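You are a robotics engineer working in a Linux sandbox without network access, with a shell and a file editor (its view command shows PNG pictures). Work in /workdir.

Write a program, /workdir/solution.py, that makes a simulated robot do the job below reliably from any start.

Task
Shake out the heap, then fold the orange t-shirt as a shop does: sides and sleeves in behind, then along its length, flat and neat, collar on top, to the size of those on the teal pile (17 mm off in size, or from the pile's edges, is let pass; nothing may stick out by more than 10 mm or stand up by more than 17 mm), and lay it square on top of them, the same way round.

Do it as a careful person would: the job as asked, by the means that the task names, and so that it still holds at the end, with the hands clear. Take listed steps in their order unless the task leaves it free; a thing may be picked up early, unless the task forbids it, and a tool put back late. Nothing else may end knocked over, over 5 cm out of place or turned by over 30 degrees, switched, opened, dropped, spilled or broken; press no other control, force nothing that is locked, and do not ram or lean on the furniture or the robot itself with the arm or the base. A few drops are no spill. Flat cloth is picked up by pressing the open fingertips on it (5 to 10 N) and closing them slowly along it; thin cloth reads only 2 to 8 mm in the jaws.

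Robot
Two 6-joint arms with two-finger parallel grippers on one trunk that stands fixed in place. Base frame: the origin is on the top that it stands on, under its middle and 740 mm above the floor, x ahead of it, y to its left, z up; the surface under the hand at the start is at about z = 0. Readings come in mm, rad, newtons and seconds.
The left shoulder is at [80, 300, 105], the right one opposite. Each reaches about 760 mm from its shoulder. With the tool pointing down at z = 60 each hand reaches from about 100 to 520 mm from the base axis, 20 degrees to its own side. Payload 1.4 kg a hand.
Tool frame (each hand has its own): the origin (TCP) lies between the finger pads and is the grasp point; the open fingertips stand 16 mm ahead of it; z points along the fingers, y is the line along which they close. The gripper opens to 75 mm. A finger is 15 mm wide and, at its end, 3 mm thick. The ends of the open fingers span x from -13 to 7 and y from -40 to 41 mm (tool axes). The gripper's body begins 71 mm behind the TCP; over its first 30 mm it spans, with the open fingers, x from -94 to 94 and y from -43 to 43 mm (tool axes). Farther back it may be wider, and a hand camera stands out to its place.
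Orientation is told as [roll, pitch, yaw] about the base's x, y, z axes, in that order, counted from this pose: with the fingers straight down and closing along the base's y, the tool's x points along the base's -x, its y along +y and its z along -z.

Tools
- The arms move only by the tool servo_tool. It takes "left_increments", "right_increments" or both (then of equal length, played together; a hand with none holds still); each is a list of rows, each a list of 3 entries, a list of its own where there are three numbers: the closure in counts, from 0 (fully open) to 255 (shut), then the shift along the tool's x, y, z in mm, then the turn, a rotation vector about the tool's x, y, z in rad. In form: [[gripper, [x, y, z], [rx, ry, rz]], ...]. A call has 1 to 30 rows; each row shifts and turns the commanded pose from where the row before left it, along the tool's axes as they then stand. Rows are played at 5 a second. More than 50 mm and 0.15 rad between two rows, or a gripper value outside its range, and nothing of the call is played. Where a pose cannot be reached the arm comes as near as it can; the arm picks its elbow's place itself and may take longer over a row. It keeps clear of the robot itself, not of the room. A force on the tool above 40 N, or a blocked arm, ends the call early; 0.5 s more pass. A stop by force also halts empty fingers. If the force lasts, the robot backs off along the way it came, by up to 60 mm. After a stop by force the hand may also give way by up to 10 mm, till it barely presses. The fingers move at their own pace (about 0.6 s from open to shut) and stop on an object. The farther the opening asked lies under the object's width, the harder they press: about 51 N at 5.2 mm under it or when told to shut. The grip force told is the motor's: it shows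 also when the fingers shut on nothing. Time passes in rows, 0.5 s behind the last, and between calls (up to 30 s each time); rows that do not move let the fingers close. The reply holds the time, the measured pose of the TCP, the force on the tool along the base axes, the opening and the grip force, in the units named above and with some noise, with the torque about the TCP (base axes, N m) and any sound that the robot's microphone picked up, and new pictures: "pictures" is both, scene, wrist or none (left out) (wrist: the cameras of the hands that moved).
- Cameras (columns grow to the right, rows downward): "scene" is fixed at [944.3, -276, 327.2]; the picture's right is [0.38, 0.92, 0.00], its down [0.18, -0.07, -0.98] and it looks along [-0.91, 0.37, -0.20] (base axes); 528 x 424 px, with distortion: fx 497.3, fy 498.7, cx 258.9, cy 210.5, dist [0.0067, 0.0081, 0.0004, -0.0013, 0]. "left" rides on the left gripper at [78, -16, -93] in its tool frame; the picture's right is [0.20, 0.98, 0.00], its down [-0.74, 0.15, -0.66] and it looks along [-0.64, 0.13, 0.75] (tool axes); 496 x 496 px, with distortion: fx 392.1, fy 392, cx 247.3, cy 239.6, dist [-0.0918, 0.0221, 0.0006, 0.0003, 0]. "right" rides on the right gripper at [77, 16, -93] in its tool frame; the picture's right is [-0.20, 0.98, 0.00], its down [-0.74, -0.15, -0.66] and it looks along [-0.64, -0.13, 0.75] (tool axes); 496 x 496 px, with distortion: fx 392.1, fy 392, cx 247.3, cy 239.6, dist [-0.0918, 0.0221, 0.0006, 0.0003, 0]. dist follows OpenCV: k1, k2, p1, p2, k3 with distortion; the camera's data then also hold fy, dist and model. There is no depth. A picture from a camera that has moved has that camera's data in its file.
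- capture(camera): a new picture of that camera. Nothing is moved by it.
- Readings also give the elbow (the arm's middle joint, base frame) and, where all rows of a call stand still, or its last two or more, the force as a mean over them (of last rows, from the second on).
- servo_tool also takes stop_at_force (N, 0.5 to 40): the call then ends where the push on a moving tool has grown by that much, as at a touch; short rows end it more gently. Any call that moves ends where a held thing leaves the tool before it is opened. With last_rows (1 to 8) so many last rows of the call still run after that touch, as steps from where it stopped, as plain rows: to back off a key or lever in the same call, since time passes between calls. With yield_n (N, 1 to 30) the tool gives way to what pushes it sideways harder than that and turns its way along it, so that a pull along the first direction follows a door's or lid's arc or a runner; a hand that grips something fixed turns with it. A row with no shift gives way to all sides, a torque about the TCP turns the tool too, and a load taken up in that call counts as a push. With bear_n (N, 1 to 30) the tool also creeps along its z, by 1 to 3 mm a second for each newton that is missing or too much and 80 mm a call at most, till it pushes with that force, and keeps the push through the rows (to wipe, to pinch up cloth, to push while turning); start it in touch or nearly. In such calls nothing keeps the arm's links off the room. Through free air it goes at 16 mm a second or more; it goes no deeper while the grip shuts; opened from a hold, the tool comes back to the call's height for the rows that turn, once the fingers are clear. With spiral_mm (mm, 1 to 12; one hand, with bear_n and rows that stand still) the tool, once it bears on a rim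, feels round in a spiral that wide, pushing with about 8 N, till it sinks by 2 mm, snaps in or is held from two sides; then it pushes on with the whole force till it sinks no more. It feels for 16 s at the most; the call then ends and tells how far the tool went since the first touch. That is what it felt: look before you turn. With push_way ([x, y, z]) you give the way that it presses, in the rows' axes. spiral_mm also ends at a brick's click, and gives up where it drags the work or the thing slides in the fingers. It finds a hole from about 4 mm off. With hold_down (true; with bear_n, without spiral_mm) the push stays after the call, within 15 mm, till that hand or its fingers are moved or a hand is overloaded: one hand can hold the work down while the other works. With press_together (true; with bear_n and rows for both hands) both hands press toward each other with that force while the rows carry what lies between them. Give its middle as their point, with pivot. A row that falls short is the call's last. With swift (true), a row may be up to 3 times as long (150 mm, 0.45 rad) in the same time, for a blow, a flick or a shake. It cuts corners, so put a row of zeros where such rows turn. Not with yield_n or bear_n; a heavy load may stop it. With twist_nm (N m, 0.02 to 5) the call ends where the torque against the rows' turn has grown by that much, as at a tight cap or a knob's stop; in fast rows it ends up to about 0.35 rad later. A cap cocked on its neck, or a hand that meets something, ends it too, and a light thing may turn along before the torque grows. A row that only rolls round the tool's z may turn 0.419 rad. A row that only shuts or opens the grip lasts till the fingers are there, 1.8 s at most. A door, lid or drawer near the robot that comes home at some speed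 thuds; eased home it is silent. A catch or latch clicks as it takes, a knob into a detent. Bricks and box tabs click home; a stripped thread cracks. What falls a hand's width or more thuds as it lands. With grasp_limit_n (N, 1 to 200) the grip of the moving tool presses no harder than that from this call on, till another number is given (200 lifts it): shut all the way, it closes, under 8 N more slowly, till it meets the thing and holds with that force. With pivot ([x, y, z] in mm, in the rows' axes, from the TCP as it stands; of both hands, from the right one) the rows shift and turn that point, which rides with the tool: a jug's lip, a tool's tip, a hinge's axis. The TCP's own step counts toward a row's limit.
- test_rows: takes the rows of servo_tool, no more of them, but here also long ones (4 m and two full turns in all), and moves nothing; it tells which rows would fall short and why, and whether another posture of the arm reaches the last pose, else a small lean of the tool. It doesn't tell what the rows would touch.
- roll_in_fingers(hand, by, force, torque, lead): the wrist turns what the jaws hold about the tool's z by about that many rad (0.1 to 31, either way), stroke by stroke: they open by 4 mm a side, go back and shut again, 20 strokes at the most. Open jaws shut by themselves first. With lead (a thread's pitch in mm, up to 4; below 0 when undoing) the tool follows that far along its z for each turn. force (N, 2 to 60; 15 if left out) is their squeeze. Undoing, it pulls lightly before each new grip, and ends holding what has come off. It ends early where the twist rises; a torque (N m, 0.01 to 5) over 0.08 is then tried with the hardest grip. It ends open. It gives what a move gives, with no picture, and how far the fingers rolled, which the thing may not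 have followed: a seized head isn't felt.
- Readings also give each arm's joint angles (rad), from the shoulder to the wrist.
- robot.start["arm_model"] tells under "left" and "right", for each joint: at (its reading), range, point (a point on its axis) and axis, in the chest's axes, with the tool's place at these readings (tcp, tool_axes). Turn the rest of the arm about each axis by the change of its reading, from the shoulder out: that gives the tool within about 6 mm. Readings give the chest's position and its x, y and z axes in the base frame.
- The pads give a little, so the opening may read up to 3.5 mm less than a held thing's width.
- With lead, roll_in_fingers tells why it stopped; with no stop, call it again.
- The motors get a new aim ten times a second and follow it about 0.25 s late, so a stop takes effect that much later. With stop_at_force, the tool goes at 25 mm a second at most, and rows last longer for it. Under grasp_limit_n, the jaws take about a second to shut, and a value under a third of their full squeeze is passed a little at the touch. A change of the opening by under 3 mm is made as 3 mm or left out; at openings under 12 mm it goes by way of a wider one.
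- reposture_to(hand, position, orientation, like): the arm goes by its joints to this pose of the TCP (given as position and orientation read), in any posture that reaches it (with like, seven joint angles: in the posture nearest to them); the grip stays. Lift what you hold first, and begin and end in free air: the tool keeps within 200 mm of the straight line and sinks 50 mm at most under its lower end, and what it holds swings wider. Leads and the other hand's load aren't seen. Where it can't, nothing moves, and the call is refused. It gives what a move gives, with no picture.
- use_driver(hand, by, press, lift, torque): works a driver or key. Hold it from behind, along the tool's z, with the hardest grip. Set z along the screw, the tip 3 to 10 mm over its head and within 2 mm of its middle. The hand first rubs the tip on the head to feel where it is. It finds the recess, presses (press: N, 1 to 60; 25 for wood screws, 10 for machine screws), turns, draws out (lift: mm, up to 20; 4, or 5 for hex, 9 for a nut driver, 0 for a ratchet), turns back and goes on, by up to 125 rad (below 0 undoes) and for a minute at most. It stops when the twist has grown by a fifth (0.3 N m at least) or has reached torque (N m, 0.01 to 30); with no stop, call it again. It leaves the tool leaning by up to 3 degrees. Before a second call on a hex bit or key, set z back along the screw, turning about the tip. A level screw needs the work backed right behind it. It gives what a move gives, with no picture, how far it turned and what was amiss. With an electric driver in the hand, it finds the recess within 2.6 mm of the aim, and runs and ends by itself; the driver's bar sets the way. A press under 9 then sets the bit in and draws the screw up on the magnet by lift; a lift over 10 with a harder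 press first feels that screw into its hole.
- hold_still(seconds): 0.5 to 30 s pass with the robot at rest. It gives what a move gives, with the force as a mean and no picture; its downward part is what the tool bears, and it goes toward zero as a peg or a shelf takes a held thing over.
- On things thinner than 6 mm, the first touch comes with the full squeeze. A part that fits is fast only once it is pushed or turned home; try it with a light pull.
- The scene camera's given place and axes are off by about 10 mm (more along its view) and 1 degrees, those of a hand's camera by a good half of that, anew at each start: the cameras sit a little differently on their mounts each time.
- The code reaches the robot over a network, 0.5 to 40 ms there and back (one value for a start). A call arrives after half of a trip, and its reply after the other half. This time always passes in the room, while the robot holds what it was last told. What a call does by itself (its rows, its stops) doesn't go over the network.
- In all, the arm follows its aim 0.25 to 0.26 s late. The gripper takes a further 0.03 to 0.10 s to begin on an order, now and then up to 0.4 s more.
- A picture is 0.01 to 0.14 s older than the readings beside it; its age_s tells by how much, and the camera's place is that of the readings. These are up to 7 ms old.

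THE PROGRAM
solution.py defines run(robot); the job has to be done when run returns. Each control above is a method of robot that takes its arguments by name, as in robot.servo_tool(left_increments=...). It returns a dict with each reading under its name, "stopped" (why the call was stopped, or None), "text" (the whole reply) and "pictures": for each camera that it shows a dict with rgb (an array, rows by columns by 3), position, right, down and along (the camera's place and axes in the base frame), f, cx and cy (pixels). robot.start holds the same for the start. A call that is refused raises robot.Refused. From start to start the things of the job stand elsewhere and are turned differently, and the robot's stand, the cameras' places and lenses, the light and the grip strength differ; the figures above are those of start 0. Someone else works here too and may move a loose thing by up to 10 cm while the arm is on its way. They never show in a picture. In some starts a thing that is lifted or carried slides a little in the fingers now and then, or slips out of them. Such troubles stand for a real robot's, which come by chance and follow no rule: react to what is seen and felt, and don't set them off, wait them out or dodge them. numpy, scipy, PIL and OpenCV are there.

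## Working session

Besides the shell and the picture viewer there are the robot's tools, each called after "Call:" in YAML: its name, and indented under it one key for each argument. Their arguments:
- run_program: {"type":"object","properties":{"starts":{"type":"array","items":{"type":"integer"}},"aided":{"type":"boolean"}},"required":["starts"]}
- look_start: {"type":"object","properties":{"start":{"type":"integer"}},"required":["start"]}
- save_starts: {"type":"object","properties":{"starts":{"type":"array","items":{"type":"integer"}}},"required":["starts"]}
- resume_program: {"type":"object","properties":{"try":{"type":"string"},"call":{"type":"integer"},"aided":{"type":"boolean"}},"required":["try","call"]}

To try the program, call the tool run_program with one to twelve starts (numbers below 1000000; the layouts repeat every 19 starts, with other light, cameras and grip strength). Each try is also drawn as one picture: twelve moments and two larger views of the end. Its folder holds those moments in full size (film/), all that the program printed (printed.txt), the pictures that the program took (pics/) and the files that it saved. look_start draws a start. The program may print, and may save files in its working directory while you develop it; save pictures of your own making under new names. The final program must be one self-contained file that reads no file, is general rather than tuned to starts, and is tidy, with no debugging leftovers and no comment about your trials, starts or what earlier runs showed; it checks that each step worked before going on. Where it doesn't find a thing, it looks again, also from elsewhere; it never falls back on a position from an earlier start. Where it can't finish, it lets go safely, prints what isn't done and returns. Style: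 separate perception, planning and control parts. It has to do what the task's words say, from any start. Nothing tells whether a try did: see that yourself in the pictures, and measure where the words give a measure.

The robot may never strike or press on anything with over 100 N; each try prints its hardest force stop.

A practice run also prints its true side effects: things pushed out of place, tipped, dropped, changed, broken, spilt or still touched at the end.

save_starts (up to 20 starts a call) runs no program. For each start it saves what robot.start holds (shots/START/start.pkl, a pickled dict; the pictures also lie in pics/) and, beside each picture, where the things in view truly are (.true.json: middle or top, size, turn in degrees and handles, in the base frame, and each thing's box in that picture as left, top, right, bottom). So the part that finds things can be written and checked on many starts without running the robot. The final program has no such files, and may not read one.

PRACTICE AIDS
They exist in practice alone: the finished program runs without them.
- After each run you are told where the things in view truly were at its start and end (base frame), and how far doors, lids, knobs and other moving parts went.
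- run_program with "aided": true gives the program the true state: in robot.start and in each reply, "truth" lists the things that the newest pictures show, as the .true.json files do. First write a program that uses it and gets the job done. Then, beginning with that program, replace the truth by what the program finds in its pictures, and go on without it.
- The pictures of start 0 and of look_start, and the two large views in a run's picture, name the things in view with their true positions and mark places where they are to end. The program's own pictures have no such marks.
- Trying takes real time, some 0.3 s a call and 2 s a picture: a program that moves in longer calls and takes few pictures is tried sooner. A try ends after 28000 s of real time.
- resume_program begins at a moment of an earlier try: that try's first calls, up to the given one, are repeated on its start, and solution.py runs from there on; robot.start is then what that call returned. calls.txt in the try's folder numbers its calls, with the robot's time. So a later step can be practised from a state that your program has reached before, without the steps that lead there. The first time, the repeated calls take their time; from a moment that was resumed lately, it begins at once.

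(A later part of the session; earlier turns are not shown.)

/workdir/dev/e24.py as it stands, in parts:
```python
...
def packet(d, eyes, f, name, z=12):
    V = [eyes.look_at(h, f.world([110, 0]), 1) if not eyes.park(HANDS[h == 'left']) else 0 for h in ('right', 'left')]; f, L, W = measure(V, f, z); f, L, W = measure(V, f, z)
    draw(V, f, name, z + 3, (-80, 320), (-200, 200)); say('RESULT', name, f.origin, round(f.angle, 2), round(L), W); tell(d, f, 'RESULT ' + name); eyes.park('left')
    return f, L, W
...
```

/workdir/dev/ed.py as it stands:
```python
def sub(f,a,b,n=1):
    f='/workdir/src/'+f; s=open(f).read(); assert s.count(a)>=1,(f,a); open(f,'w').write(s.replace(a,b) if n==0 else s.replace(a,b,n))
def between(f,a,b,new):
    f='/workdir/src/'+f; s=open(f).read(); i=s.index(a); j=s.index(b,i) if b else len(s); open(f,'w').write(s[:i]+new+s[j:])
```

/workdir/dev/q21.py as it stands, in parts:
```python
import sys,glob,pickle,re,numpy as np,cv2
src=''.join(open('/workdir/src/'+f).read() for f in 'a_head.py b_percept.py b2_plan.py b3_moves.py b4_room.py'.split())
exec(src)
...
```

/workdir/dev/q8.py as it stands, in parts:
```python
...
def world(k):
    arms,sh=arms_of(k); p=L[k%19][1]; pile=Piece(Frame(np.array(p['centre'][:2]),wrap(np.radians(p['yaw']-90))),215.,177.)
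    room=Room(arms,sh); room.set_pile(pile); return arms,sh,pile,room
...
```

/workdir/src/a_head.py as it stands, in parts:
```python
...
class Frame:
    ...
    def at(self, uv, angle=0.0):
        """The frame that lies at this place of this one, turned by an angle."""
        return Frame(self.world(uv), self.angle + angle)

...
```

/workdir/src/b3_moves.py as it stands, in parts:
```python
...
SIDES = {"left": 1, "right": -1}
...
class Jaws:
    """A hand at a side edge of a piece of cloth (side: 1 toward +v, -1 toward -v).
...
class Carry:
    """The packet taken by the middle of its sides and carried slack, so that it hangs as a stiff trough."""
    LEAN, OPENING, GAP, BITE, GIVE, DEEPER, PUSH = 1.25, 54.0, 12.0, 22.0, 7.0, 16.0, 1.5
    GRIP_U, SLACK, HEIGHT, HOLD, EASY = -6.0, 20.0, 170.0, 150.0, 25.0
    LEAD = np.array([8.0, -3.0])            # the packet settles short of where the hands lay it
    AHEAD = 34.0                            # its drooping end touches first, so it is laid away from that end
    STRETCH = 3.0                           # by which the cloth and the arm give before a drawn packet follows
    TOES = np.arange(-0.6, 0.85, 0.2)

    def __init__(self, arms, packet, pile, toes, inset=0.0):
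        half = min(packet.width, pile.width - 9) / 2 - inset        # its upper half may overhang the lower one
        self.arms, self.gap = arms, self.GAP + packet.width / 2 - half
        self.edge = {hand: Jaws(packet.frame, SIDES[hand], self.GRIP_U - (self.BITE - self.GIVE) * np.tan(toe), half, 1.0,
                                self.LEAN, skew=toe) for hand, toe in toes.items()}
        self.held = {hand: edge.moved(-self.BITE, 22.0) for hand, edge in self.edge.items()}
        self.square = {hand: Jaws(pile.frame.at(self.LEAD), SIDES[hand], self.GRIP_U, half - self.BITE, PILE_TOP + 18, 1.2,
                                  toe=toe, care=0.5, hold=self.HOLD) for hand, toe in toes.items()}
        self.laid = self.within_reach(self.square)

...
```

View /workdir/tmp.png

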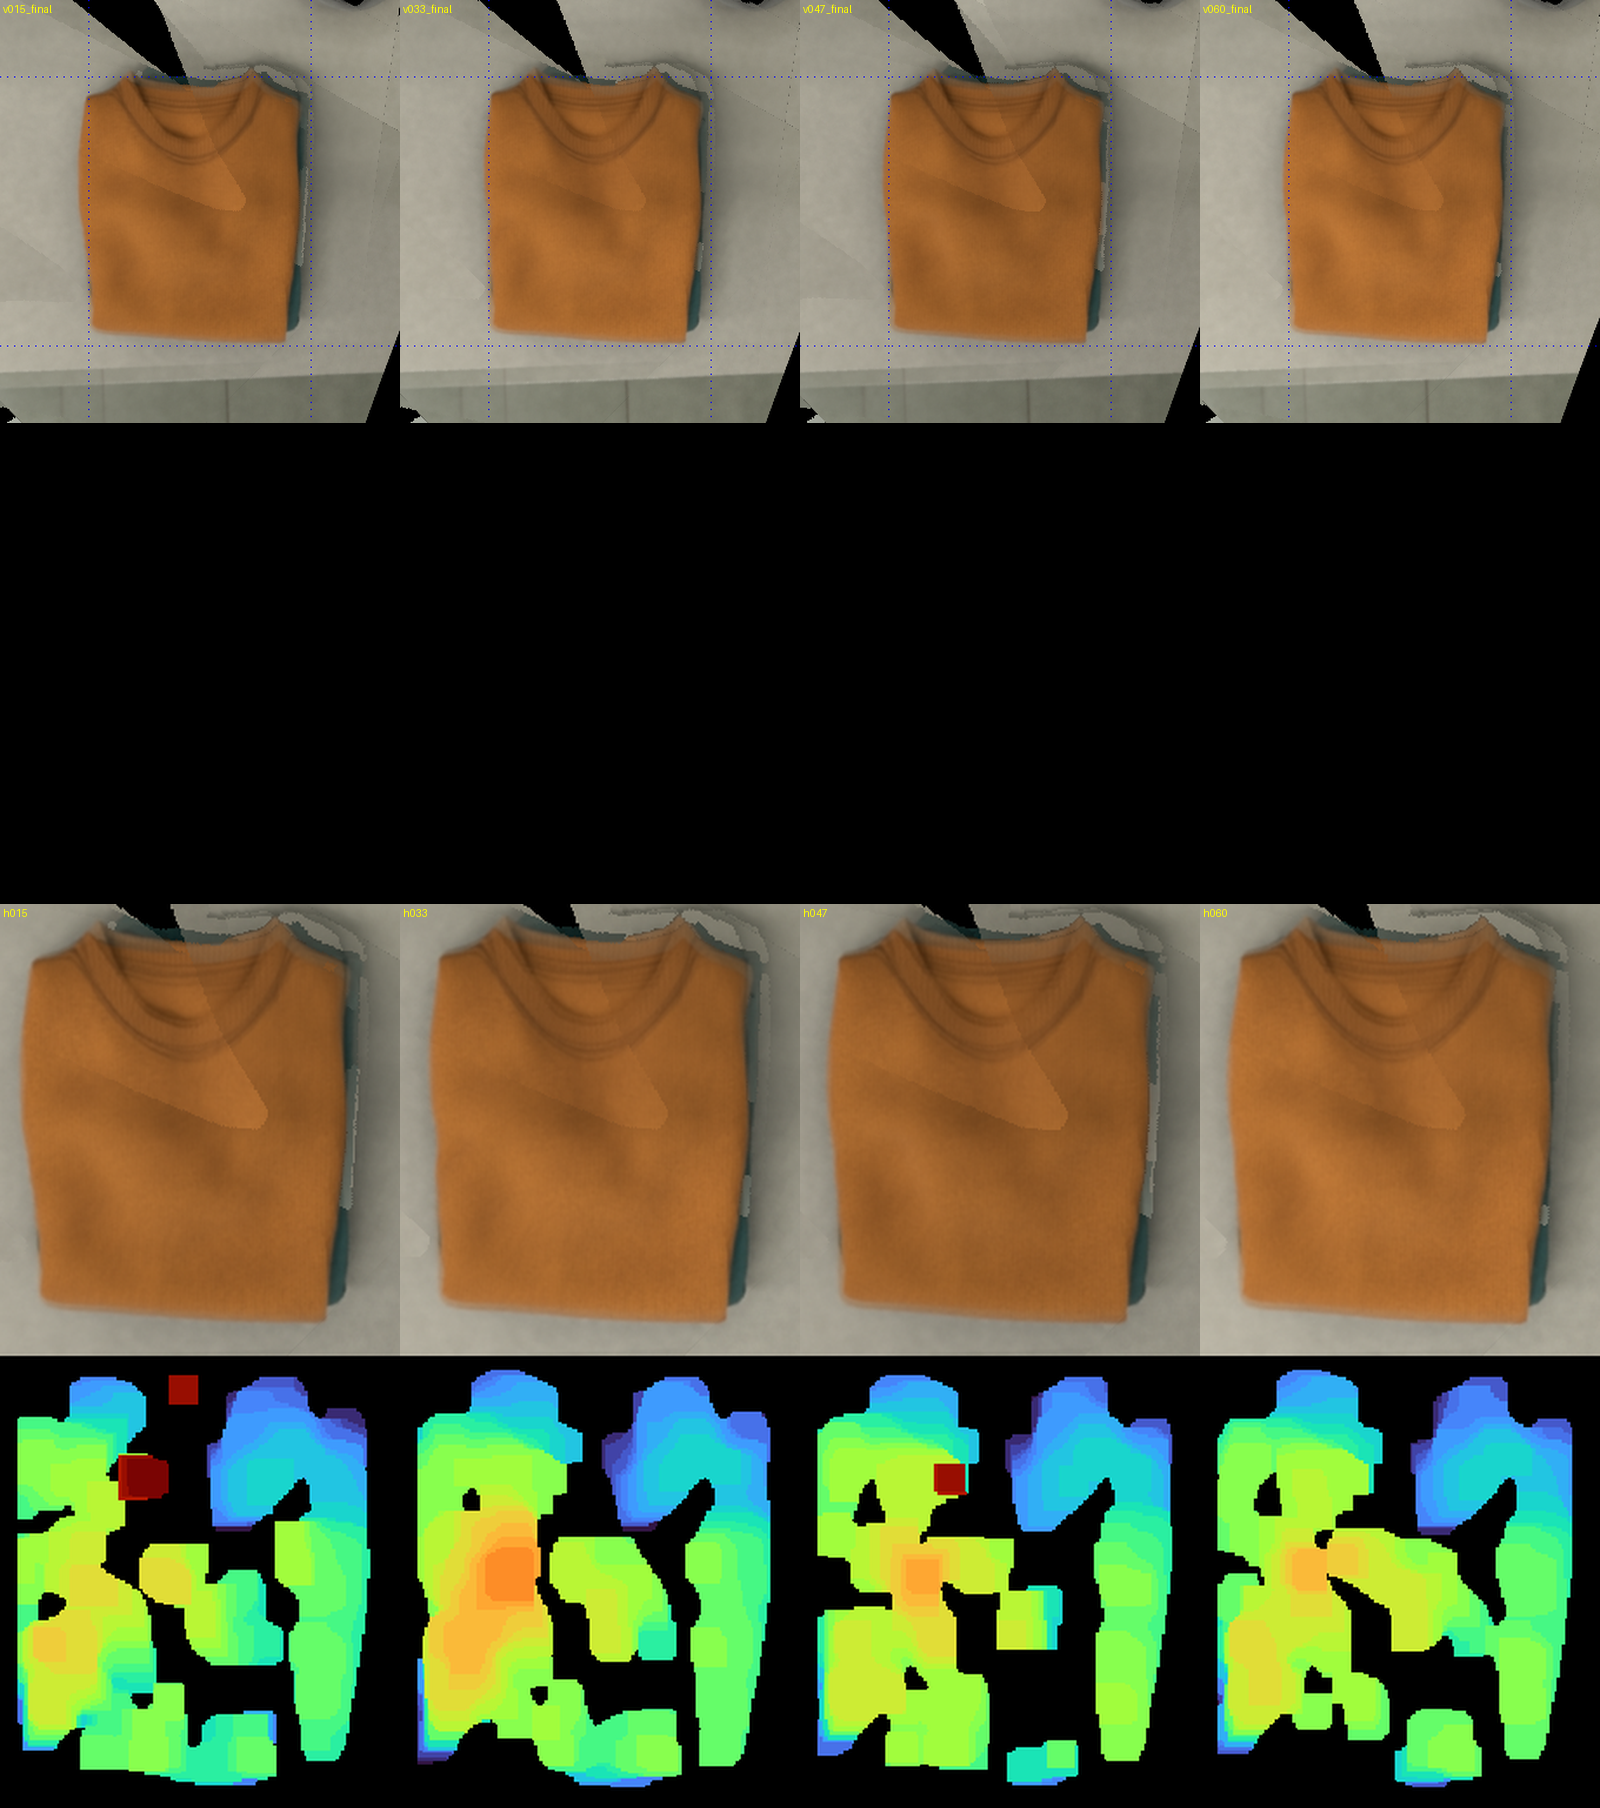

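```bash
cd /workdir; python3 dev/fin.py 049 046 | cut -c1-200; ls runs | sed 's/_start.*//' | uniq -c | tail -16
```

```text
1 ['225x184'] [0.8, 0.0] [7.8, 7.1] | L [  2 -10  -1   6] c( -6   3) a-0.0 | F [  8  -8   0   2] c( -8   1) a 1.1 top ['84.0', '72.0'] ['75.', '75.', '75.'] []
22 ['222x184'] [0.4, 0.2] [5.7, 8.4] | L [ -4  -6  10 -14] c( -1 -12) a 0.9 | F [  0  -4  10 -11] c( -2 -10) a 2.4 top ['84.0', '75.0'] ['94.5', '94.5', '97.5'] []
23 ['225x185'] [0.8, -0.4] [8.1, 6.8] | L [ -1  -3  -1   2] c( -1   2) a 0.8 | F [  0  -2  -1   8] c( -1   5) a 5.2 top ['89.0', '74.0'] ['78.', '75.', '75.'] []
31 ['226x183'] [0.8, 0.0] [7.6, 7.6] | L [ -0   4  -2  12] c(  2   7) a 6.4 | F [  2   7  -6  12] c(  2  10) a 7.1 top ['91.0', '72.0'] ['75.', '72.'] []
35 ['230x184'] [0.0, 0.2] [8.2, 7.2] | L [  3  -7   5  -8] c( -5  -6) a-1.9 | F [  4  -6   6  -4] c( -5  -5) a-0.0 top ['86.0', '73.0'] ['76.5', '76.5', '97.5'] []
37 ['218x176'] [0.4, 0.0] [8.6, 7.6] | L [  1 -11  13  -6] c( -6  -9) a-0.0 | F [  6  -8  13  -7] c( -7 -10) a-0.0 top ['84.0', '76.0'] ['91.5', '75.', '93.'] ["Trouble('the shirt does not lie square'
43 ['224x184'] [0.4, 0.0] [6.3, 7.7] | L [ -0 -10  -6   9] c( -4   8) a 7.3 | F [  8  -8  -6  10] c( -8   8) a 5.4 top ['89.0', '75.0'] ['78.', '76.5', '75.'] []
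48 ['214x178'] [0.8, -0.4] [8.0, 4.2] [8.4, 8.0] | L [ -0 -20   4 -10] c(-10  -7) a-3.0 | F [  7 -18   6 -10] c(-13  -8) a-0.0 top ['86.0', '73.0'] ['76.5', '75.', '73.5'] []
49 ['224x184'] [0.2, 0.6] [6.5, 7.0] | L [ -9  -7  -4  11] c(  1   7) a-0.0 | F [ -2  -4  -2   5] c( -1   4) a-0.0 top ['86.0', '73.0'] ['73.5', '72.'] []
56 ['225x180'] [0.4, 0.0] [4.7, 8.6] [7.5, 9.4] | L [ -2  -6  14 -20] c( -2 -16) a-6.4 | F [  4  -2  14 -12] c( -3 -13) a-4.0 top ['86.0', '73.0'] ['87.', '73.5', '73.5'] ["Trouble('the shirt does not
7 ['220x186'] [0.8, 0.0] [7.8, 7.8] | L [ -4 -20   2  -4] c( -8  -3) a 2.2 | F [  3 -18   6  -4] c(-10  -5) a 1.6 top ['88.0', '78.0'] ['78.', '78.', '78.'] []
8 ['232x182'] [0.8, 0.0] [7.8, 8.3] | L [  3 -10  -1   1] c( -6   1) a-3.3 | F [  8  -7  -2   2] c( -7   2) a-2.8 top ['85.0', '74.0'] ['97.5', '97.5', '97.5'] []
22 ['218x183'] [0.4, 0.2] [4.6, 7.0] [7.0, 8.1] | F [  2  -4   6 -11] c( -3  -9) a 1.6 top ['77.0'] ['97.5', '97.5', '97.5'] []
23 ['224x188'] [0.8, -0.4] [5.8, 7.7] | F [  2  -2  -1  10] c( -2   6) a 4.4 top ['74.0'] ['78.', '75.', '75.'] []
31 ['220x187'] [0.8, 0.0] [8.0, 8.0] | F [  1   2  -0  12] c(  1   6) a 4.4 top ['72.0'] ['72.'] []
35 ['226x182'] [0.0, 0.2] [5.0, 7.4] [8.0, 8.6] | F [  6  -5  14 -16] c( -5 -15) a-1.1 top ['76.0'] ['96.', '96.', '94.5'] []
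37 [] None  |  top [] [] ["Trouble('the shirt does not lie as it should') "]
43 ['224x186'] [0.4, 0.0] [5.2, 7.0] [7.3, 8.4] | F [  4  -8  -4   3] c( -6   4) a-0.0 top ['72.0'] ['72.'] []
48 ['218x188'] [0.8, -0.4] [8.0, 4.9] [7.2, 8.0] | F [ 10 -17  12  -1] c(-14  -6) a-2.4 top ['74.0'] ['78.', '76.5', '73.5'] ["Trouble('the shirt does not lie square') "]
49 [] None  |  top [] [] ["Trouble('the shoulders could not be taken') "]
52 ['222x176'] [0.2, 0.0] [7.1, 7.8] | F [ -2  -6   1  -7] c( -2  -4) a-0.0 top ['71.0'] ['75.', '73.5', '72.'] []
54 ['223x180'] [0.0, 0.2] [7.5, 6.3] | F [  2  -6   2   6] c( -4   2) a-0.0 top ['74.0'] ['91.5', '76.5', '76.5'] []
55 ['222x184'] [0.8, 0.0] [7.0, 7.8] | F [  2  -3   2   4] c( -2   0) a 0.8 top ['73.0'] ['79.5', '75.', '75.'] []
56 [] None  |  top [] [] ["Trouble('the shoulders could not be taken') "]
      1 036
      1 037
      1 038
     12 039
     12 040
     12 041
      1 042
      1 043
      1 044
      1 045
     12 046
      1 047
      1 048
     12 049
      1 050
      1 051
```

```bash
cd /workdir; cat > dev/q22.py <<'E'
import sys,glob,re,pickle,numpy as np
np.set_printoptions(precision=0,suppress=True,linewidth=200)
for d in [d for a in sys.argv[1:] for d in sorted(glob.glob(f'/workdir/runs/{a}*'))]:
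    L=open(d+'/log.txt').read().replace('np.float64','')
    if 'FINAL' not in L: continue
    pl=re.findall(r'R pile \d+ \((\S+),(\S+),(\S+)\) \S+ \[\(\[(\S+), (\S+)\], (\S+)\)',L)[-1]; pl=list(map(float,pl))
    pk=list(map(float,re.findall(r'R packet \d+ \((\S+),(\S+),(\S+)\)',L)[-1]))
    u0,u1,v0,v1=map(float,re.findall(r'R FINAL box u (\S+) (\S+) v (\S+) (\S+) ',L)[0])
    rows=re.findall(r'move<scoop\S* +t=\S+ real=\S+ (\w) aim\[(.*?)\] off\[(.*?)\] z\[(.*?)\] F\[(.*?)\] e=(\S+)',L)[-4:]
    ax=np.array([[np.cos(pk[2]),np.sin(pk[2])],[-np.sin(pk[2]),np.cos(pk[2])]])
    s=''
    for h,a,o,z,F,e in rows[:2]:
        a,o,z=(np.array(x.split(),float) for x in(a,o,z))
        s+=' %s r%3.0f off v%3.0f z%3.0f lean%.2f'%(h,np.hypot(a[0]-60,a[1]-(300 if h=='l' else -300)),(ax@o[:2])[1],o[2],np.arccos(-z[2]/100))
    print('%-12s cv %5.1f cu %5.1f'%(d[14:],(v0+v1)/2-pl[4],(u0+u1)/2-pl[3]),'packet',pk,'pile',pl[:3],s)
E
python3 dev/q22.py 049 046 040 | sort -k3 -n
```

```text
046_start35  cv -14.8 cu  -5.2 packet [424.0, -179.0, 5.81] pile [221.0, 74.0, 1.05]  l r574 off v -6 z 13 lean1.25 r r344 off v  4 z  8 lean1.25
049_start56  cv -12.8 cu  -3.0 packet [486.0, -175.0, -0.01] pile [215.0, 103.0, 0.75]  l r595 off v -7 z 18 lean1.25 r r426 off v  5 z 10 lean1.23
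049_start22  cv -10.2 cu  -2.5 packet [473.0, -256.0, 5.95] pile [250.0, 54.0, 0.75]  l r654 off v -5 z 15 lean1.23 r r392 off v  3 z  8 lean1.23
049_start37  cv -10.0 cu  -6.8 packet [441.0, -211.0, 5.97] pile [215.0, 94.0, 0.73]  l r599 off v -5 z 18 lean1.25 r r360 off v  6 z 10 lean1.25
046_start22  cv  -8.8 cu  -3.2 packet [480.0, -261.0, 5.94] pile [250.0, 54.0, 0.75]  l r663 off v -5 z 16 lean1.23 r r400 off v  3 z  8 lean1.23
049_start48  cv  -7.8 cu -12.8 packet [404.0, -17.0, 5.59] pile [298.0, 388.0, -0.45]  l r467 off v -3 z  8 lean1.25 r r392 off v 11 z 16 lean1.26
046_start48  cv  -6.2 cu -13.5 packet [388.0, -28.0, 5.62] pile [298.0, 388.0, -0.45]  l r458 off v -3 z  9 lean1.23 r r374 off v  7 z  9 lean1.25
049_start35  cv  -5.0 cu  -5.0 packet [421.0, -154.0, 5.84] pile [220.0, 75.0, 1.05]  l r551 off v -1 z 13 lean1.25 r r345 off v  5 z  8 lean1.26
049_start7   cv  -5.0 cu -10.2 packet [398.0, 45.0, 5.58] pile [354.0, 454.0, -0.18]  l r428 off v -4 z  8 lean1.25 r r423 off v 10 z 16 lean1.25
046_start52  cv  -4.0 cu  -2.2 packet [424.0, -47.0, 5.89] pile [389.0, 286.0, 0.13]  l r478 off v  1 z  9 lean1.23 r r390 off v  7 z  8 lean1.25
040_start1   cv  -3.5 cu -10.0 packet [408.0, -56.0, 5.65] pile [355.0, 360.0, -0.3]  l r490 off v -2 z 10 lean1.25 r r371 off v  9 z 10 lean1.25
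040_start21  cv  -2.5 cu  -6.8 packet [400.0, 15.0, 5.59] pile [333.0, 418.0, -0.24]  l r444 off v  7 z 14 lean1.22 r r401 off v  7 z 21 lean1.25
040_start7   cv  -0.5 cu  -7.2 packet [398.0, 64.0, 5.47] pile [354.0, 453.0, -0.18]  l r428 off v -2 z  8 lean1.23 r r432 off v 10 z 16 lean1.25
046_start55  cv   0.5 cu  -2.5 packet [378.0, 25.0, 5.56] pile [343.0, 420.0, -0.32]  l r425 off v -3 z 10 lean1.25 r r387 off v 12 z 18 lean1.27
040_start8   cv   1.0 cu  -2.0 packet [412.0, -33.0, 5.6] pile [388.0, 450.0, -0.4]  l r479 off v  9 z 16 lean1.23 r r375 off v  5 z 18 lean1.25
049_start1   cv   1.0 cu  -7.8 packet [402.0, -106.0, 5.56] pile [356.0, 360.0, -0.3]  l r522 off v -4 z 10 lean1.25 r r338 off v  9 z 10 lean1.25
046_start54  cv   1.8 cu  -4.0 packet [421.0, -236.0, 6.24] pile [219.0, 77.0, 1.05]  l r589 off v -7 z 15 lean1.23 r r353 off v  3 z 10 lean1.25
040_start24  cv   2.0 cu  -2.8 packet [394.0, 20.0, 5.7] pile [352.0, 368.0, 0.05]  l r428 off v -4 z  9 lean1.23 r r399 off v  7 z 11 lean1.25
040_start19  cv   2.5 cu  -1.5 packet [411.0, 31.0, 5.56] pile [334.0, 463.0, -0.23]  l r449 off v -2 z  5 lean1.25 r r421 off v  6 z  7 lean1.26
049_start8   cv   2.5 cu  -7.2 packet [395.0, -2.0, 5.57] pile [388.0, 450.0, -0.4]  l r452 off v -1 z 10 lean1.25 r r388 off v 10 z 15 lean1.26
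040_start9   cv   3.5 cu  -1.0 packet [421.0, 5.0, 6.11] pile [271.0, 441.0, 0.63]  l r433 off v  6 z 14 lean1.23 r r416 off v  1 z 23 lean1.23
049_start49  cv   3.5 cu  -1.2 packet [413.0, -66.0, 0.27] pile [374.0, 356.0, 0.37]  l r454 off v -8 z 12 lean1.25 r r405 off v  2 z  9 lean1.25
046_start43  cv   3.8 cu  -5.5 packet [397.0, 26.0, 5.73] pile [350.0, 369.0, 0.05]  l r425 off v -2 z  9 lean1.23 r r413 off v  7 z 16 lean1.25
040_start15  cv   4.2 cu  -1.5 packet [405.0, 13.0, 5.87] pile [340.0, 422.0, 0.56]  l r431 off v -4 z  5 lean1.23 r r406 off v  5 z  8 lean1.25
040_start0   cv   4.8 cu  -9.8 packet [397.0, 36.0, 5.51] pile [331.0, 464.0, -0.23]  l r438 off v -1 z 10 lean1.25 r r409 off v 10 z 15 lean1.25
049_start23  cv   4.8 cu  -1.0 packet [402.0, 22.0, 5.2] pile [258.0, 484.0, -0.32]  l r465 off v -2 z 10 lean1.22 r r415 off v  9 z 15 lean1.25
046_start23  cv   5.5 cu  -1.8 packet [387.0, 31.0, 5.56] pile [259.0, 483.0, -0.32]  l r430 off v -2 z  9 lean1.25 r r399 off v  9 z 14 lean1.25
040_start4   cv   5.8 cu   5.8 packet [389.0, 28.0, 5.58] pile [259.0, 485.0, -0.32]  l r432 off v -5 z  4 lean1.26 r r400 off v  8 z  7 lean1.25
046_start31  cv   6.5 cu   0.8 packet [411.0, 16.0, 5.54] pile [400.0, 513.0, -0.27]  l r459 off v -2 z  9 lean1.25 r r406 off v 11 z 18 lean1.26
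049_start43  cv   8.2 cu  -8.2 packet [378.0, 34.0, 5.68] pile [350.0, 368.0, 0.05]  l r408 off v -1 z 10 lean1.23 r r400 off v  9 z 16 lean1.25
049_start31  cv   9.5 cu   2.2 packet [419.0, 5.0, 5.57] pile [400.0, 513.0, -0.27]  l r466 off v -3 z  9 lean1.25 r r411 off v  8 z 18 lean1.25
040_start12  cv  11.8 cu  -3.0 packet [403.0, 42.0, 5.55] pile [399.0, 513.0, -0.28]  l r438 off v -0 z  8 lean1.25 r r417 off v 11 z 17 lean1.26
```

```bash
cd /workdir; python3 - <<'E'
exec(open('/workdir/dev/ed.py').read())
sub('b3_moves.py','''    LEAD = np.array([8.0, -3.0])            # the packet settles short of where the hands lay it
''','''    LEAD = np.array([8.0, -6.0])            # the packet settles short of where the hands lay it
    SHALLOWER = 0.045                       # an arm gets so much less far under it for each mm of its greater reach
''')
sub('b3_moves.py','''        self.square = {hand: Jaws(pile.frame.at(self.LEAD), SIDES[hand],''','''        left, right = (np.linalg.norm(packet.frame.world([0, side * half]) - arms[hand].foot) for hand, side in SIDES.items())
        place = pile.frame.at(self.LEAD + [0, self.SHALLOWER * (left - right)])
        self.square = {hand: Jaws(place, SIDES[hand],''')
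E
for s in 56 37 22 35; do echo == $s; grep ^R runs/049_start$s/log.txt | sed 's/np.float64//g' | awk '/== step 4/{p=1} /== step 5/{p=0} p' | grep -v "own" | cut -c1-200; done; cat dev/q8.py | head -40; cat dev/q18.py
```

```text
== 56
R == step 4 folding the shirt along its length at call 59 t 161 real 601
R shirt 63 (327,-484,0.92) [-1, 1] [(-80, 84), (-82, 86), (-84, 80), (-80, 74), (-80, 76), (-78, 75), (-78, 75)]
R strip (458,-313,0.91) 434x168
R slide 63 (458,-313,0.91) -> (358,-238,0.46) {'right': ([-88.0, 44.0], 0.0)}
R   plan ['slide', 'slide_to'] 1 []
R shirt 75 (183,-336,0.44) [-1, 1] [(-82, 82), (-82, 84), (-82, 80), (-80, 78), (-80, 74), (-80, 73), (-82, 70)]
R strip (370,-250,0.43) 435x166
R slide 75 (370,-250,0.43) -> (445,-150,-0.32) {'right': ([-89.0, 43.0], 0.0)}
R   plan ['slide', 'slide_to'] 2 ['right']
R shirt 88 (240,-103,-0.30) [-1, 1] [(-84, 84), (-86, 86), (-86, 78), (-81, 76), (-75, 80), (-67, 90), (-57, 28)]
R strip (435,-159,-0.27) 429x173
R   plan ['fold_in_half', 'run'] 40 []
R   nip 93 True [0.0, 3.4]
R   TEAL MOVED 94 move<slip_out<fold_in_half [1. 3.]
R shirt 105 (235,-110,-0.27) [-1, 1] [(-82, 84), (-84, 86), (-84, 80), (-81, 76), (-77, 78), (-71, 84), (-65, 76)]
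R strip (433,-162,-0.26) 431x170
R slide 105 (433,-162,-0.26) -> (383,-212,-0.41) {'left': ([-141.0, 0.0], 0.0), 'right': ([176.0, 0.0], 0.0)}
R   plan ['slide', 'slide_to'] 11 []
R shirt 119 (194,-120,-0.37) [-1, 1] [(-82, 82), (-84, 86), (-84, 82), (-78, 78), (-78, 76), (-78, 78), (-76, 74)]
R strip (395,-199,-0.37) 432x168
R slide 119 (395,-199,-0.37) -> (395,-199,-0.37) {'left': ([-141.0, 0.0], 0.0), 'right': ([176.0, 0.0], 0.0)}
R   plan ['slide', 'slide_to'] 12 []
R shirt 133 (195,-121,-0.37) [-1, 1] [(-82, 84), (-83, 86), (-83, 84), (-77, 78), (-77, 76), (-79, 76), (-77, 74)]
R strip (396,-199,-0.38) 432x170
R slide 133 (396,-199,-0.38) -> (396,-199,-0.38) {'left': ([-141.0, 0.0], 0.0), 'right': ([176.0, 0.0], 0.0)}
R   plan ['slide', 'slide_to'] 11 []
R shirt 147 (197,-120,-0.37) [-1, 1] [(-82, 84), (-82, 86), (-81, 84), (-77, 78), (-79, 76), (-77, 76), (-75, 74)]
R strip (397,-198,-0.38) 434x168
R   plan ['fold_in_half', 'run'] 83 ['right']
R   nip 152 True [0.0, 3.6]
R   TEAL MOVED 153 move<slip_out<fold_in_half [0. 5.]
R shirt 161 (195,-123,-0.36) [-1, 1] [(-84, 84), (-84, 86), (-82, 84), (-78, 80), (-78, 78), (-76, 77), (-74, 76)]
R strip (396,-198,-0.36) 435x172
R slide 161 (396,-198,-0.36) -> (421,-173,-0.36) {'left': ([-142.0, 0.0], 0.0), 'right': ([178.0, 0.0], 0.0)}
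R   plan ['slide', 'slide_to'] 10 []
R shirt 174 (220,-116,-0.36) [-1, 1] [(-84, 84), (-84, 88), (-82, 82), (-76, 80), (-72, 80), (-69, 84), (-64, 86)]
R strip (414,-186,-0.35) 436x170
R slide 174 (414,-186,-0.35) -> (439,-161,-0.35) {'left': ([-142.0, 0.0], 0.0), 'right': ([178.0, 0.0], 0.0)}
R   plan ['slide', 'slide_to'] 9 []
R shirt 190 (237,-102,-0.33) [-1, 1] [(-84, 84), (-84, 88), (-82, 82), (-78, 80), (-75, 78), (-72, 80), (-70, 80)]
R strip (435,-169,-0.33) 437x170
R   plan ['fold_in_half', 'run'] 51 []
R   nip 196 True [1.8, 3.9]
R packet 209 (575,-215,2.83) 223x176
R packet 221 (573,-217,2.81) 219x175
== 37
R == step 4 folding the shirt along its length at call 57 t 159 real 602
R shirt 61 (333,-476,0.92) [-1, 1] [(-80, 84), (-88, 84), (-80, 82), (-82, 82), (-84, 82), (-84, 84), (-84, 84)]
R strip (459,-313,0.93) 434x174
R slide 61 (459,-313,0.93) -> (359,-213,0.48) {'right': ([-44.0, 47.0], 0.0)}
R   plan ['slide', 'slide_to'] 1 []
R shirt 73 (186,-316,0.48) [-1, 1] [(-80, 84), (-86, 86), (-78, 84), (-80, 86), (-82, 84), (-86, 80), (-87, 78)]
R strip (369,-223,0.48) 431x176
R   plan ['fold_in_half', 'run'] 73 ['right']
R   nip 78 True [2.7, 0.0]
R shirt 87 (186,-315,0.48) [-1, 1] [(-77, 78), (-85, 84), (-75, 84), (-77, 86), (-83, 84), (-85, 80), (-89, 78)]
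R strip (368,-222,0.47) 431x166
R   plan ['fold_in_half', 'run'] 72 ['right']
R   nip 92 True [1.9, 1.9]
R packet 103 (488,-161,3.60) 221x172
R packet 112 (487,-162,3.59) 221x174
== 22
R == step 4 folding the shirt along its length at call 78 t 191 real 567
R shirt 87 (267,-485,0.72) [-1, 1] [(-86, 84), (-83, 84), (-83, 80), (-77, 78), (-75, 80), (-71, 84), (-61, 72)]
R strip (418,-348,0.74) 430x170
R slide 87 (418,-348,0.74) -> (343,-248,0.29) {'right': ([-87.0, 45.0], 0.0)}
R   plan ['slide', 'slide_to'] 1 []
R shirt 99 (156,-318,0.25) [-1, 1] [(-82, 86), (-80, 86), (-79, 82), (-77, 78), (-81, 74), (-84, 72), (-80, 66)]
R strip (358,-267,0.23) 435x166
R   plan ['fold_in_half', 'run'] 73 ['right']
R   nip 104 True [3.2, 3.8]
R packet 115 (503,-234,3.38) 223x181
R packet 126 (507,-232,3.35) 217x180
== 35
R == step 4 folding the shirt along its length at call 76 t 191 real 616
R shirt 80 (347,-498,1.08) [-1, 1] [(-86, 82), (-86, 84), (-86, 83), (-82, 83), (-80, 85), (-80, 83), (-76, 81)]
R strip (445,-316,1.09) 435x170
R slide 80 (445,-316,1.09) -> (345,-241,0.49) {'right': ([-89.0, 45.0], 0.0)}
R   plan ['slide', 'slide_to'] 1 []
R shirt 92 (175,-345,0.48) [-1, 1] [(-84, 82), (-84, 86), (-84, 84), (-82, 84), (-82, 84), (-82, 80), (-81, 76)]
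R strip (360,-249,0.47) 436x170
R slide 92 (360,-249,0.47) -> (335,-224,0.47) {'right': ([0.0, 45.0], 0.0)}
R   plan ['slide', 'slide_to'] 0 ['right']
R shirt 107 (167,-329,0.50) [-1, 1] [(-86, 82), (-84, 86), (-83, 86), (-79, 88), (-81, 84), (-85, 78), (-69, 70)]
R strip (346,-233,0.49) 429x170
R   plan ['fold_in_half', 'run'] 64 ['right']
R   nip 112 True [2.9, 2.8]
R packet 123 (473,-160,3.61) 223x182
R packet 134 (472,-159,3.60) 225x188
exec(open('/workdir/dev/q1.py').read().split("if __name__")[0]); exec(open('/workdir/dev/layouts.py').read().split("if __name__")[0])
import time,sys
def world(k):
    arms,sh=arms_of(k); p=L[k%19][1]; pile=Piece(Frame(np.array(p['centre'][:2]),wrap(np.radians(p['yaw']-90))),215.,177.)
    room=Room(arms,sh); room.set_pile(pile); return arms,sh,pile,room
if __name__=='__main__':
  for k in (3,16,18):
    arms,sh,pile,room=world(k); P=room.postures
    print(k,sh,[a.foot for a in arms.values()], room.table.round().tolist())
    for side in (-1,1): print(side,[(h,round(P.search({h:SideFold(side).outline(sh)},{},300)[0],1)) for h in HANDS], sh.world(SideFold(side).inner))
    print('holds',room.holds(sh,OUTLINE), sh.world(OUTLINE).round().tolist())
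    t=time.time(); r=room.best_place(sh,OUTLINE,np.linspace(-.3,.3,7),np.arange(-160,161,20),[side_strain(s) for s in (-1,1)],60.); print(r,time.time()-t, r and [side_strain(s)(P,r,100) for s in (-1,1)])
exec(open('/workdir/dev/q8.py').read().split("if __name__=='__main__':\n  for k in (3")[0])
for k,st in ((35,Piece(Frame(np.array([338,-266.]),.15),434,172)),(35,Piece(Frame(np.array([364,-255.]),.57),434,172)),(22,Piece(Frame(np.array([374,-318.]),.29),431,172))):
    arms,sh,pile,room=world(k); P=Postures(arms); P.obstacles=room.postures.obstacles
    O=CollarFold(st).outline(); c,q,fl=P.search(O); print(k,c,fl)
    for h in HANDS:
        qq={h:q[h]}
        for g in O[h]:
            g=g.flipped() if h in fl else g
            qq,m,cost=P.solve({h:g},qq); b=Body(arms[h],qq[h])
            print(h,g.tip.round(),qq[h],round(m,1),round(cost),'z',b.tool[:,2],'want',g.wishes[0][1],[round(float(np.degrees(np.arccos(np.clip((b.tool@a)@w,-1,1))))) for a,w,_ in g.wishes[:2]])
print(arms['left'].limits)
```

```bash
cd /workdir; grep -E "<nip|<slip_out<fold|R   nip" runs/049_start56/log.txt | cut -c1-190 | head -42; echo; grep -E "<nip|R   nip" runs/049_start37/log.txt | cut -c1-190;  grep -E "<nip|R   nip" runs/049_start22/log.txt | cut -c1-190; cat dev/q17.py
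```

```text
  [90] move<descend<nip             t=312.7 real=1308 l aim[295.4 -39.6  23.6] off[ 1.5 -1.7  7.8] z[ 26 -49 -83] F[-1.1 -0.3  0.2] e=2.28 w=35.9 
  [90] move<descend<nip             t=312.7 real=1308 r aim[ 253.5 -188.5   23.6] off[0.6 0.3 0.2] z[ 30  24 -92] F[1.5 0.4 0.5] e=2.69 w=35.9 
  [91] move<nip<fold_in_half        t=313.9 real=1314 l aim[292.9 -36.2   7. ] off[ 1.8 -6.3 13.8] z[ 17 -48 -86] F[-1.5  1.4  1.8] e=2.22 w=35.9 
  [91] move<nip<fold_in_half        t=313.9 real=1314 r aim[ 251.2 -189.9    7.8] off[-0.3  0.   1.4] z[ 31  25 -92] F[-0.9 -0.2  3.2] e=2.76 w=35.9 
  [92] move<nip<fold_in_half        t=315.9 real=1328 l aim[289.7 -39.6   4.2] off[ 1.7 -0.1  4.2] z[ 15 -44 -88] F[-0.1  1.3  1.5] e=2.21 w=0.0 
  [92] move<nip<fold_in_half        t=315.9 real=1328 r aim[ 250.9 -185.4    5.8] off[4.4 0.6 3.5] z[ 33  27 -90] F[-0.5 -1.   1.6] e=2.77 w=3.4 
  [93] move<glide<nip               t=317.2 real=1337 l aim[294.4 -38.5  24. ] off[-0.5 -1.5 -2.8] z[ 23 -57 -79] F[ 0.7 -0.7 -0.5] e=2.38 w=0.0 
  [93] move<glide<nip               t=317.2 real=1337 r aim[ 253.2 -188.6   24. ] off[-0.2 -0.9 -1.6] z[ 27  28 -92] F[-0.8 -1.  -1.7] e=2.69 w=3.4 
R   nip 93 True [0.0, 3.4]
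  [94] move<slip_out<fold_in_half   t=320.0 real=1348 l aim[305.   -0.8 107.3] off[-3.   1.  -3.5] z[ 31 -56 -77] F[-0.1  0.  -1.5] e=2.31 w=26.0 
  [94] move<slip_out<fold_in_half   t=320.0 real=1348 r aim[ 242.5 -226.3  107.4] off[-0.7 -1.1 -4.8] z[ 19  16 -97] F[-0.1 -0.1 -1.3] e=2.31 w=26.0 
R   TEAL MOVED 94 move<slip_out<fold_in_half [1. 3.]
  [149] move<descend<nip             t=525.3 real=1657 l aim[267.8 -65.1  23.6] off[ 1.5 -3.6  8.1] z[ 22 -52 -82] F[-0.3 -0.5  0.7] e=2.25 w=35.9 
  [149] move<descend<nip             t=525.3 real=1657 r aim[ 211.9 -204.6   23.7] off[1.3 0.2 1.3] z[ 10  37 -92] F[ 0.5 -0.2 -0.1] e=2.51 w=35.9 
  [150] move<nip<fold_in_half        t=526.5 real=1662 l aim[265.5 -60.2   6.9] off[ 1.6 -9.4 14.3] z[ 11 -51 -85] F[-0.9  0.9  3.3] e=2.20 w=35.9 
  [150] move<nip<fold_in_half        t=526.5 real=1662 r aim[ 209.8 -205.6    8.5] off[1.7 0.7 1.9] z[ 32  29 -90] F[ 0.6 -0.4  0.6] e=2.71 w=35.9 
  [151] move<nip<fold_in_half        t=528.5 real=1678 l aim[262.  -63.4   4.1] off[ 0.8 -0.3  3.1] z[  9 -47 -88] F[0.1 0.8 1. ] e=2.19 w=0.0 
  [151] move<nip<fold_in_half        t=528.5 real=1678 r aim[ 210.9 -200.9    7.4] off[3.4 0.8 0.8] z[ 32  32 -89] F[-0.6 -0.6  2. ] e=2.72 w=3.6 
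  [152] move<glide<nip               t=529.9 real=1687 l aim[266.7 -62.8  24. ] off[ 1.1 -0.3 -2.1] z[ 18 -59 -79] F[ 0.7 -0.8 -0.6] e=2.36 w=0.0 
  [152] move<glide<nip               t=529.9 real=1687 r aim[ 211.1 -204.6   24. ] off[ 0.7 -0.7 -2. ] z[ 31  34 -89] F[-0.9  1.   0.3] e=2.68 w=3.6 
R   nip 152 True [0.0, 3.6]
  [153] move<slip_out<fold_in_half   t=533.7 real=1699 l aim[281.3 -26.4 107.3] off[-2.4  1.6 -6.1] z[ 27 -59 -76] F[-0.2  0.8 -0.6] e=2.31 w=25.7 
  [153] move<slip_out<fold_in_half   t=533.7 real=1699 r aim[ 196.4 -241.1  107.4] off[ 2.6 -0.1  0. ] z[ 21  44 -88] F[-0.3  0.1  0.3] e=2.31 w=25.5 
R   TEAL MOVED 153 move<slip_out<fold_in_half [0. 5.]
  [193] move<descend<nip             t=702.9 real=1986 l aim[298.  -41.9  23.6] off[-0.6 -1.4  7.3] z[ 27 -50 -82] F[-0.5 -0.2 -0.1] e=2.29 w=35.9 
  [193] move<descend<nip             t=702.9 real=1986 r aim[ 248.9 -186.1   23.6] off[2.5 1.1 1.4] z[ 26  28 -92] F[-0.5  0.1  0.4] e=2.67 w=35.6 
  [194] move<nip<fold_in_half        t=704.1 real=1993 l aim[296.9 -38.7   7. ] off[-0.9 -5.3 11.9] z[ 16 -47 -87] F[-2.3  1.   1.3] e=2.20 w=35.6 
  [194] move<nip<fold_in_half        t=704.1 real=1993 r aim[ 245.3 -188.     7.9] off[1.3 0.8 1.9] z[ 26  28 -92] F[1.1 0.7 1.2] e=2.73 w=35.6 
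  [195] move<nip<fold_in_half        t=706.0 real=2012 l aim[293.4 -42.1   4.2] off[ 1.5 -3.   7. ] z[ 16 -45 -88] F[ 0.2  0.5 -0.1] e=2.19 w=1.8 
  [195] move<nip<fold_in_half        t=706.0 real=2012 r aim[ 245.4 -183.6    6. ] off[4.5 1.6 3.2] z[ 28  29 -91] F[ 0.7 -1.1 -0.1] e=2.75 w=3.9 
  [196] move<glide<nip               t=707.4 real=2030 l aim[298.4 -41.   24.1] off[-2.2 -0.4 -2.2] z[ 23 -56 -79] F[ 0.6 -1.8 -0.6] e=2.36 w=1.8 
  [196] move<glide<nip               t=707.4 real=2030 r aim[ 247.3 -186.6   24. ] off[ 1.6 -0.1 -1.8] z[ 23  31 -92] F[ 0.4  0.2 -0.5] e=2.67 w=3.9 
R   nip 196 True [1.8, 3.9]
  [199] move<slip_out<fold_in_half   t=718.9 real=2122 l aim[ 677.3 -122.9  113.8] off[ -0.5  -1.1 -12.6] z[ 55 -82 -15] F[ 0.7  0.3 -0.7] e=0.55 w=26.3 
  [199] move<slip_out<fold_in_half   t=718.9 real=2122 r aim[ 597.4 -353.3  113.9] off[ 2.7 -0.  -4.3] z[ 50  78 -38] F[ 1.7 -0.3  0.9] e=0.53 w=25.5 

  [75] move<descend<nip             t=250.3 real=1152 l aim[ 183.6 -228.9   23.7] off[-1.1 -2.3  5.8] z[-22 -63 -74] F[-0.3  0.8  1.5] e=1.58 w=35.9 
  [75] move<descend<nip             t=250.3 real=1152 r aim[ 256.3 -369.8   23.6] off[ 0.6 -0.6  0.4] z[-18  45 -87] F[-0.1  0.  -0.9] e=1.92 w=35.9 
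  [76] move<nip<fold_in_half        t=251.5 real=1157 l aim[ 183.9 -224.7    5.8] off[-0.6 -2.6  8.8] z[-24 -63 -73] F[-0.2  0.7  2.4] e=1.63 w=35.9 
  [76] move<nip<fold_in_half        t=251.5 real=1157 r aim[ 256.9 -370.     8.6] off[ 2.5 -0.8  3. ] z[-18  45 -88] F[ 0.1 -0.7  3.6] e=1.94 w=35.9 
  [77] move<nip<fold_in_half        t=253.5 real=1171 l aim[ 186.1 -227.3    1.9] off[-0.9 -1.8  6.1] z[-27 -63 -73] F[-1.3  1.4  1.5] e=1.61 w=2.7 
  [77] move<nip<fold_in_half        t=253.5 real=1171 r aim[ 255.1 -365.3    7.5] off[-0.1 -0.3 -1.1] z[-19  44 -88] F[ 0.3 -0.6  0.2] e=1.98 w=0.0 
  [78] move<glide<nip               t=254.8 real=1180 l aim[ 184.5 -227.6   24. ] off[ 0.5  0.7 -7.5] z[-15 -67 -73] F[ 0.7 -1.8 -0.3] e=1.71 w=2.7 
  [78] move<glide<nip               t=254.8 real=1180 r aim[ 255.8 -369.2   24. ] off[-0.9  0.3  0.4] z[-23  51 -83] F[-0.7  1.   0.3] e=1.87 w=0.0 
R   nip 78 True [2.7, 0.0]
  [89] move<descend<nip             t=308.8 real=1358 l aim[ 185.  -231.9   23.7] off[ 0.5 -2.4  9. ] z[-24 -64 -73] F[ 0.7 -0.6  0. ] e=1.56 w=35.7 
  [89] move<descend<nip             t=308.8 real=1358 r aim[ 252.4 -364.4   23.6] off[3.2 0.1 4.2] z[-18  45 -88] F[-0.8 -0.6  0.6] e=1.93 w=35.7 
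  [90] move<nip<fold_in_half        t=310.0 real=1363 l aim[ 184.1 -227.6    5.8] off[ 1.  -3.9  9.9] z[-26 -63 -73] F[-1.1 -0.4  1.6] e=1.60 w=35.7 
  [90] move<nip<fold_in_half        t=310.0 real=1363 r aim[ 251.1 -365.1    8.6] off[2.4 1.2 3.7] z[-17  44 -88] F[0.1 1.  1.2] e=1.98 w=35.7 
  [91] move<nip<fold_in_half        t=311.9 real=1374 l aim[ 186.3 -230.2    1.9] off[ 0.5 -2.3  7.6] z[-29 -63 -72] F[-1.5  2.7  0.9] e=1.59 w=1.9 
  [91] move<nip<fold_in_half        t=311.9 real=1374 r aim[ 249.3 -360.4    7.6] off[ 0.7 -0.3 -0.1] z[-18  45 -88] F[ 2.  -0.9 -0.3] e=2.01 w=1.9 
  [92] move<glide<nip               t=313.3 real=1383 l aim[ 184.7 -230.5   24. ] off[-0.   1.2 -7.6] z[-17 -67 -72] F[ 0.9 -2.3 -0.9] e=1.71 w=1.9 
  [92] move<glide<nip               t=313.3 real=1383 r aim[ 250.  -364.3   24. ] off[ 0.5  0.7 -0.1] z[-22  51 -83] F[-0.9  1.2 -0.5] e=1.90 w=1.9 
R   nip 92 True [1.9, 1.9]
  [101] move<descend<nip             t=296.6 real=944 l aim[ 176.5 -232.4   23.7] off[-0.5 -2.4  6.9] z[-20 -56 -80] F[-0.6  0.8  0.2] e=1.53 w=35.9 
  [101] move<descend<nip             t=296.6 real=944 r aim[ 209.7 -377.4   23.6] off[3.3 0.5 2.3] z[ -7  48 -87] F[0.5 0.6 0. ] e=2.03 w=35.9 
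  [102] move<nip<fold_in_half        t=297.7 real=948 l aim[ 176.5 -228.1    6. ] off[-0.2 -2.7  8.5] z[-21 -56 -80] F[ 0.  -0.5  0. ] e=1.58 w=35.9 
  [102] move<nip<fold_in_half        t=297.7 real=948 r aim[ 208.4 -378.7    8.5] off[2.8 0.8 2.3] z[ -6  48 -88] F[ 1.4 -0.1  2. ] e=2.07 w=35.9 
  [103] move<nip<fold_in_half        t=299.7 real=961 l aim[ 177.5 -231.2    2.4] off[-0.5 -1.1  5.9] z[-26 -55 -79] F[-1.3  2.2  1. ] e=1.56 w=3.5 
  [103] move<nip<fold_in_half        t=299.7 real=961 r aim[ 208.  -373.8    7.5] off[ 0.4 -0.   1.7] z[ -7  48 -87] F[ 1.  -1.   1.8] e=2.09 w=3.8 
  [104] move<glide<nip               t=301.0 real=972 l aim[ 176.9 -231.    24. ] off[ 1.4  0.7 -5.6] z[-11 -60 -79] F[ 0.8 -1.8  0.4] e=1.68 w=3.2 
  [104] move<glide<nip               t=301.0 real=972 r aim[ 207.4 -377.5   24. ] off[ 1.1  1.  -0.9] z[-10  55 -83] F[-0.6  0.8 -0.1] e=2.00 w=3.8 
R   nip 104 True [3.2, 3.8]
exec(open('/workdir/dev/q8.py').read().split("if __name__=='__main__':\n  for k in (3")[0])
for k,st in ((22,Piece(Frame(np.array([419,-348.]),.75),431,172)),(35,Piece(Frame(np.array([438,-316.]),1.05),434,172)),(56,Piece(Frame(np.array([460,-317.]),.92),433,174)),(49,Piece(Frame(np.array([308,-92.]),-.01),438,174))):
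    arms,sh,pile,room=world(k); t=time.time(); out=[]
    cs=collar_strain(st.length,st.width)
    for a in np.linspace(-1.5,.3,13):
        best=[]
        for dx in range(-200,201,25):
            for dy in range(-200,301,25):
                f=Frame(st.frame.origin+[dx,dy],st.frame.angle+a)
                if room.holds(f,st.outline):
                    s=cs(room.postures,f,60)
                    if s<60: best.append((round(s),*f.origin.round().astype(int).tolist()))
        print(k,round(st.frame.angle+a,2),len(best),sorted(best)[:5],flush=True)
    print(time.time()-t)
```

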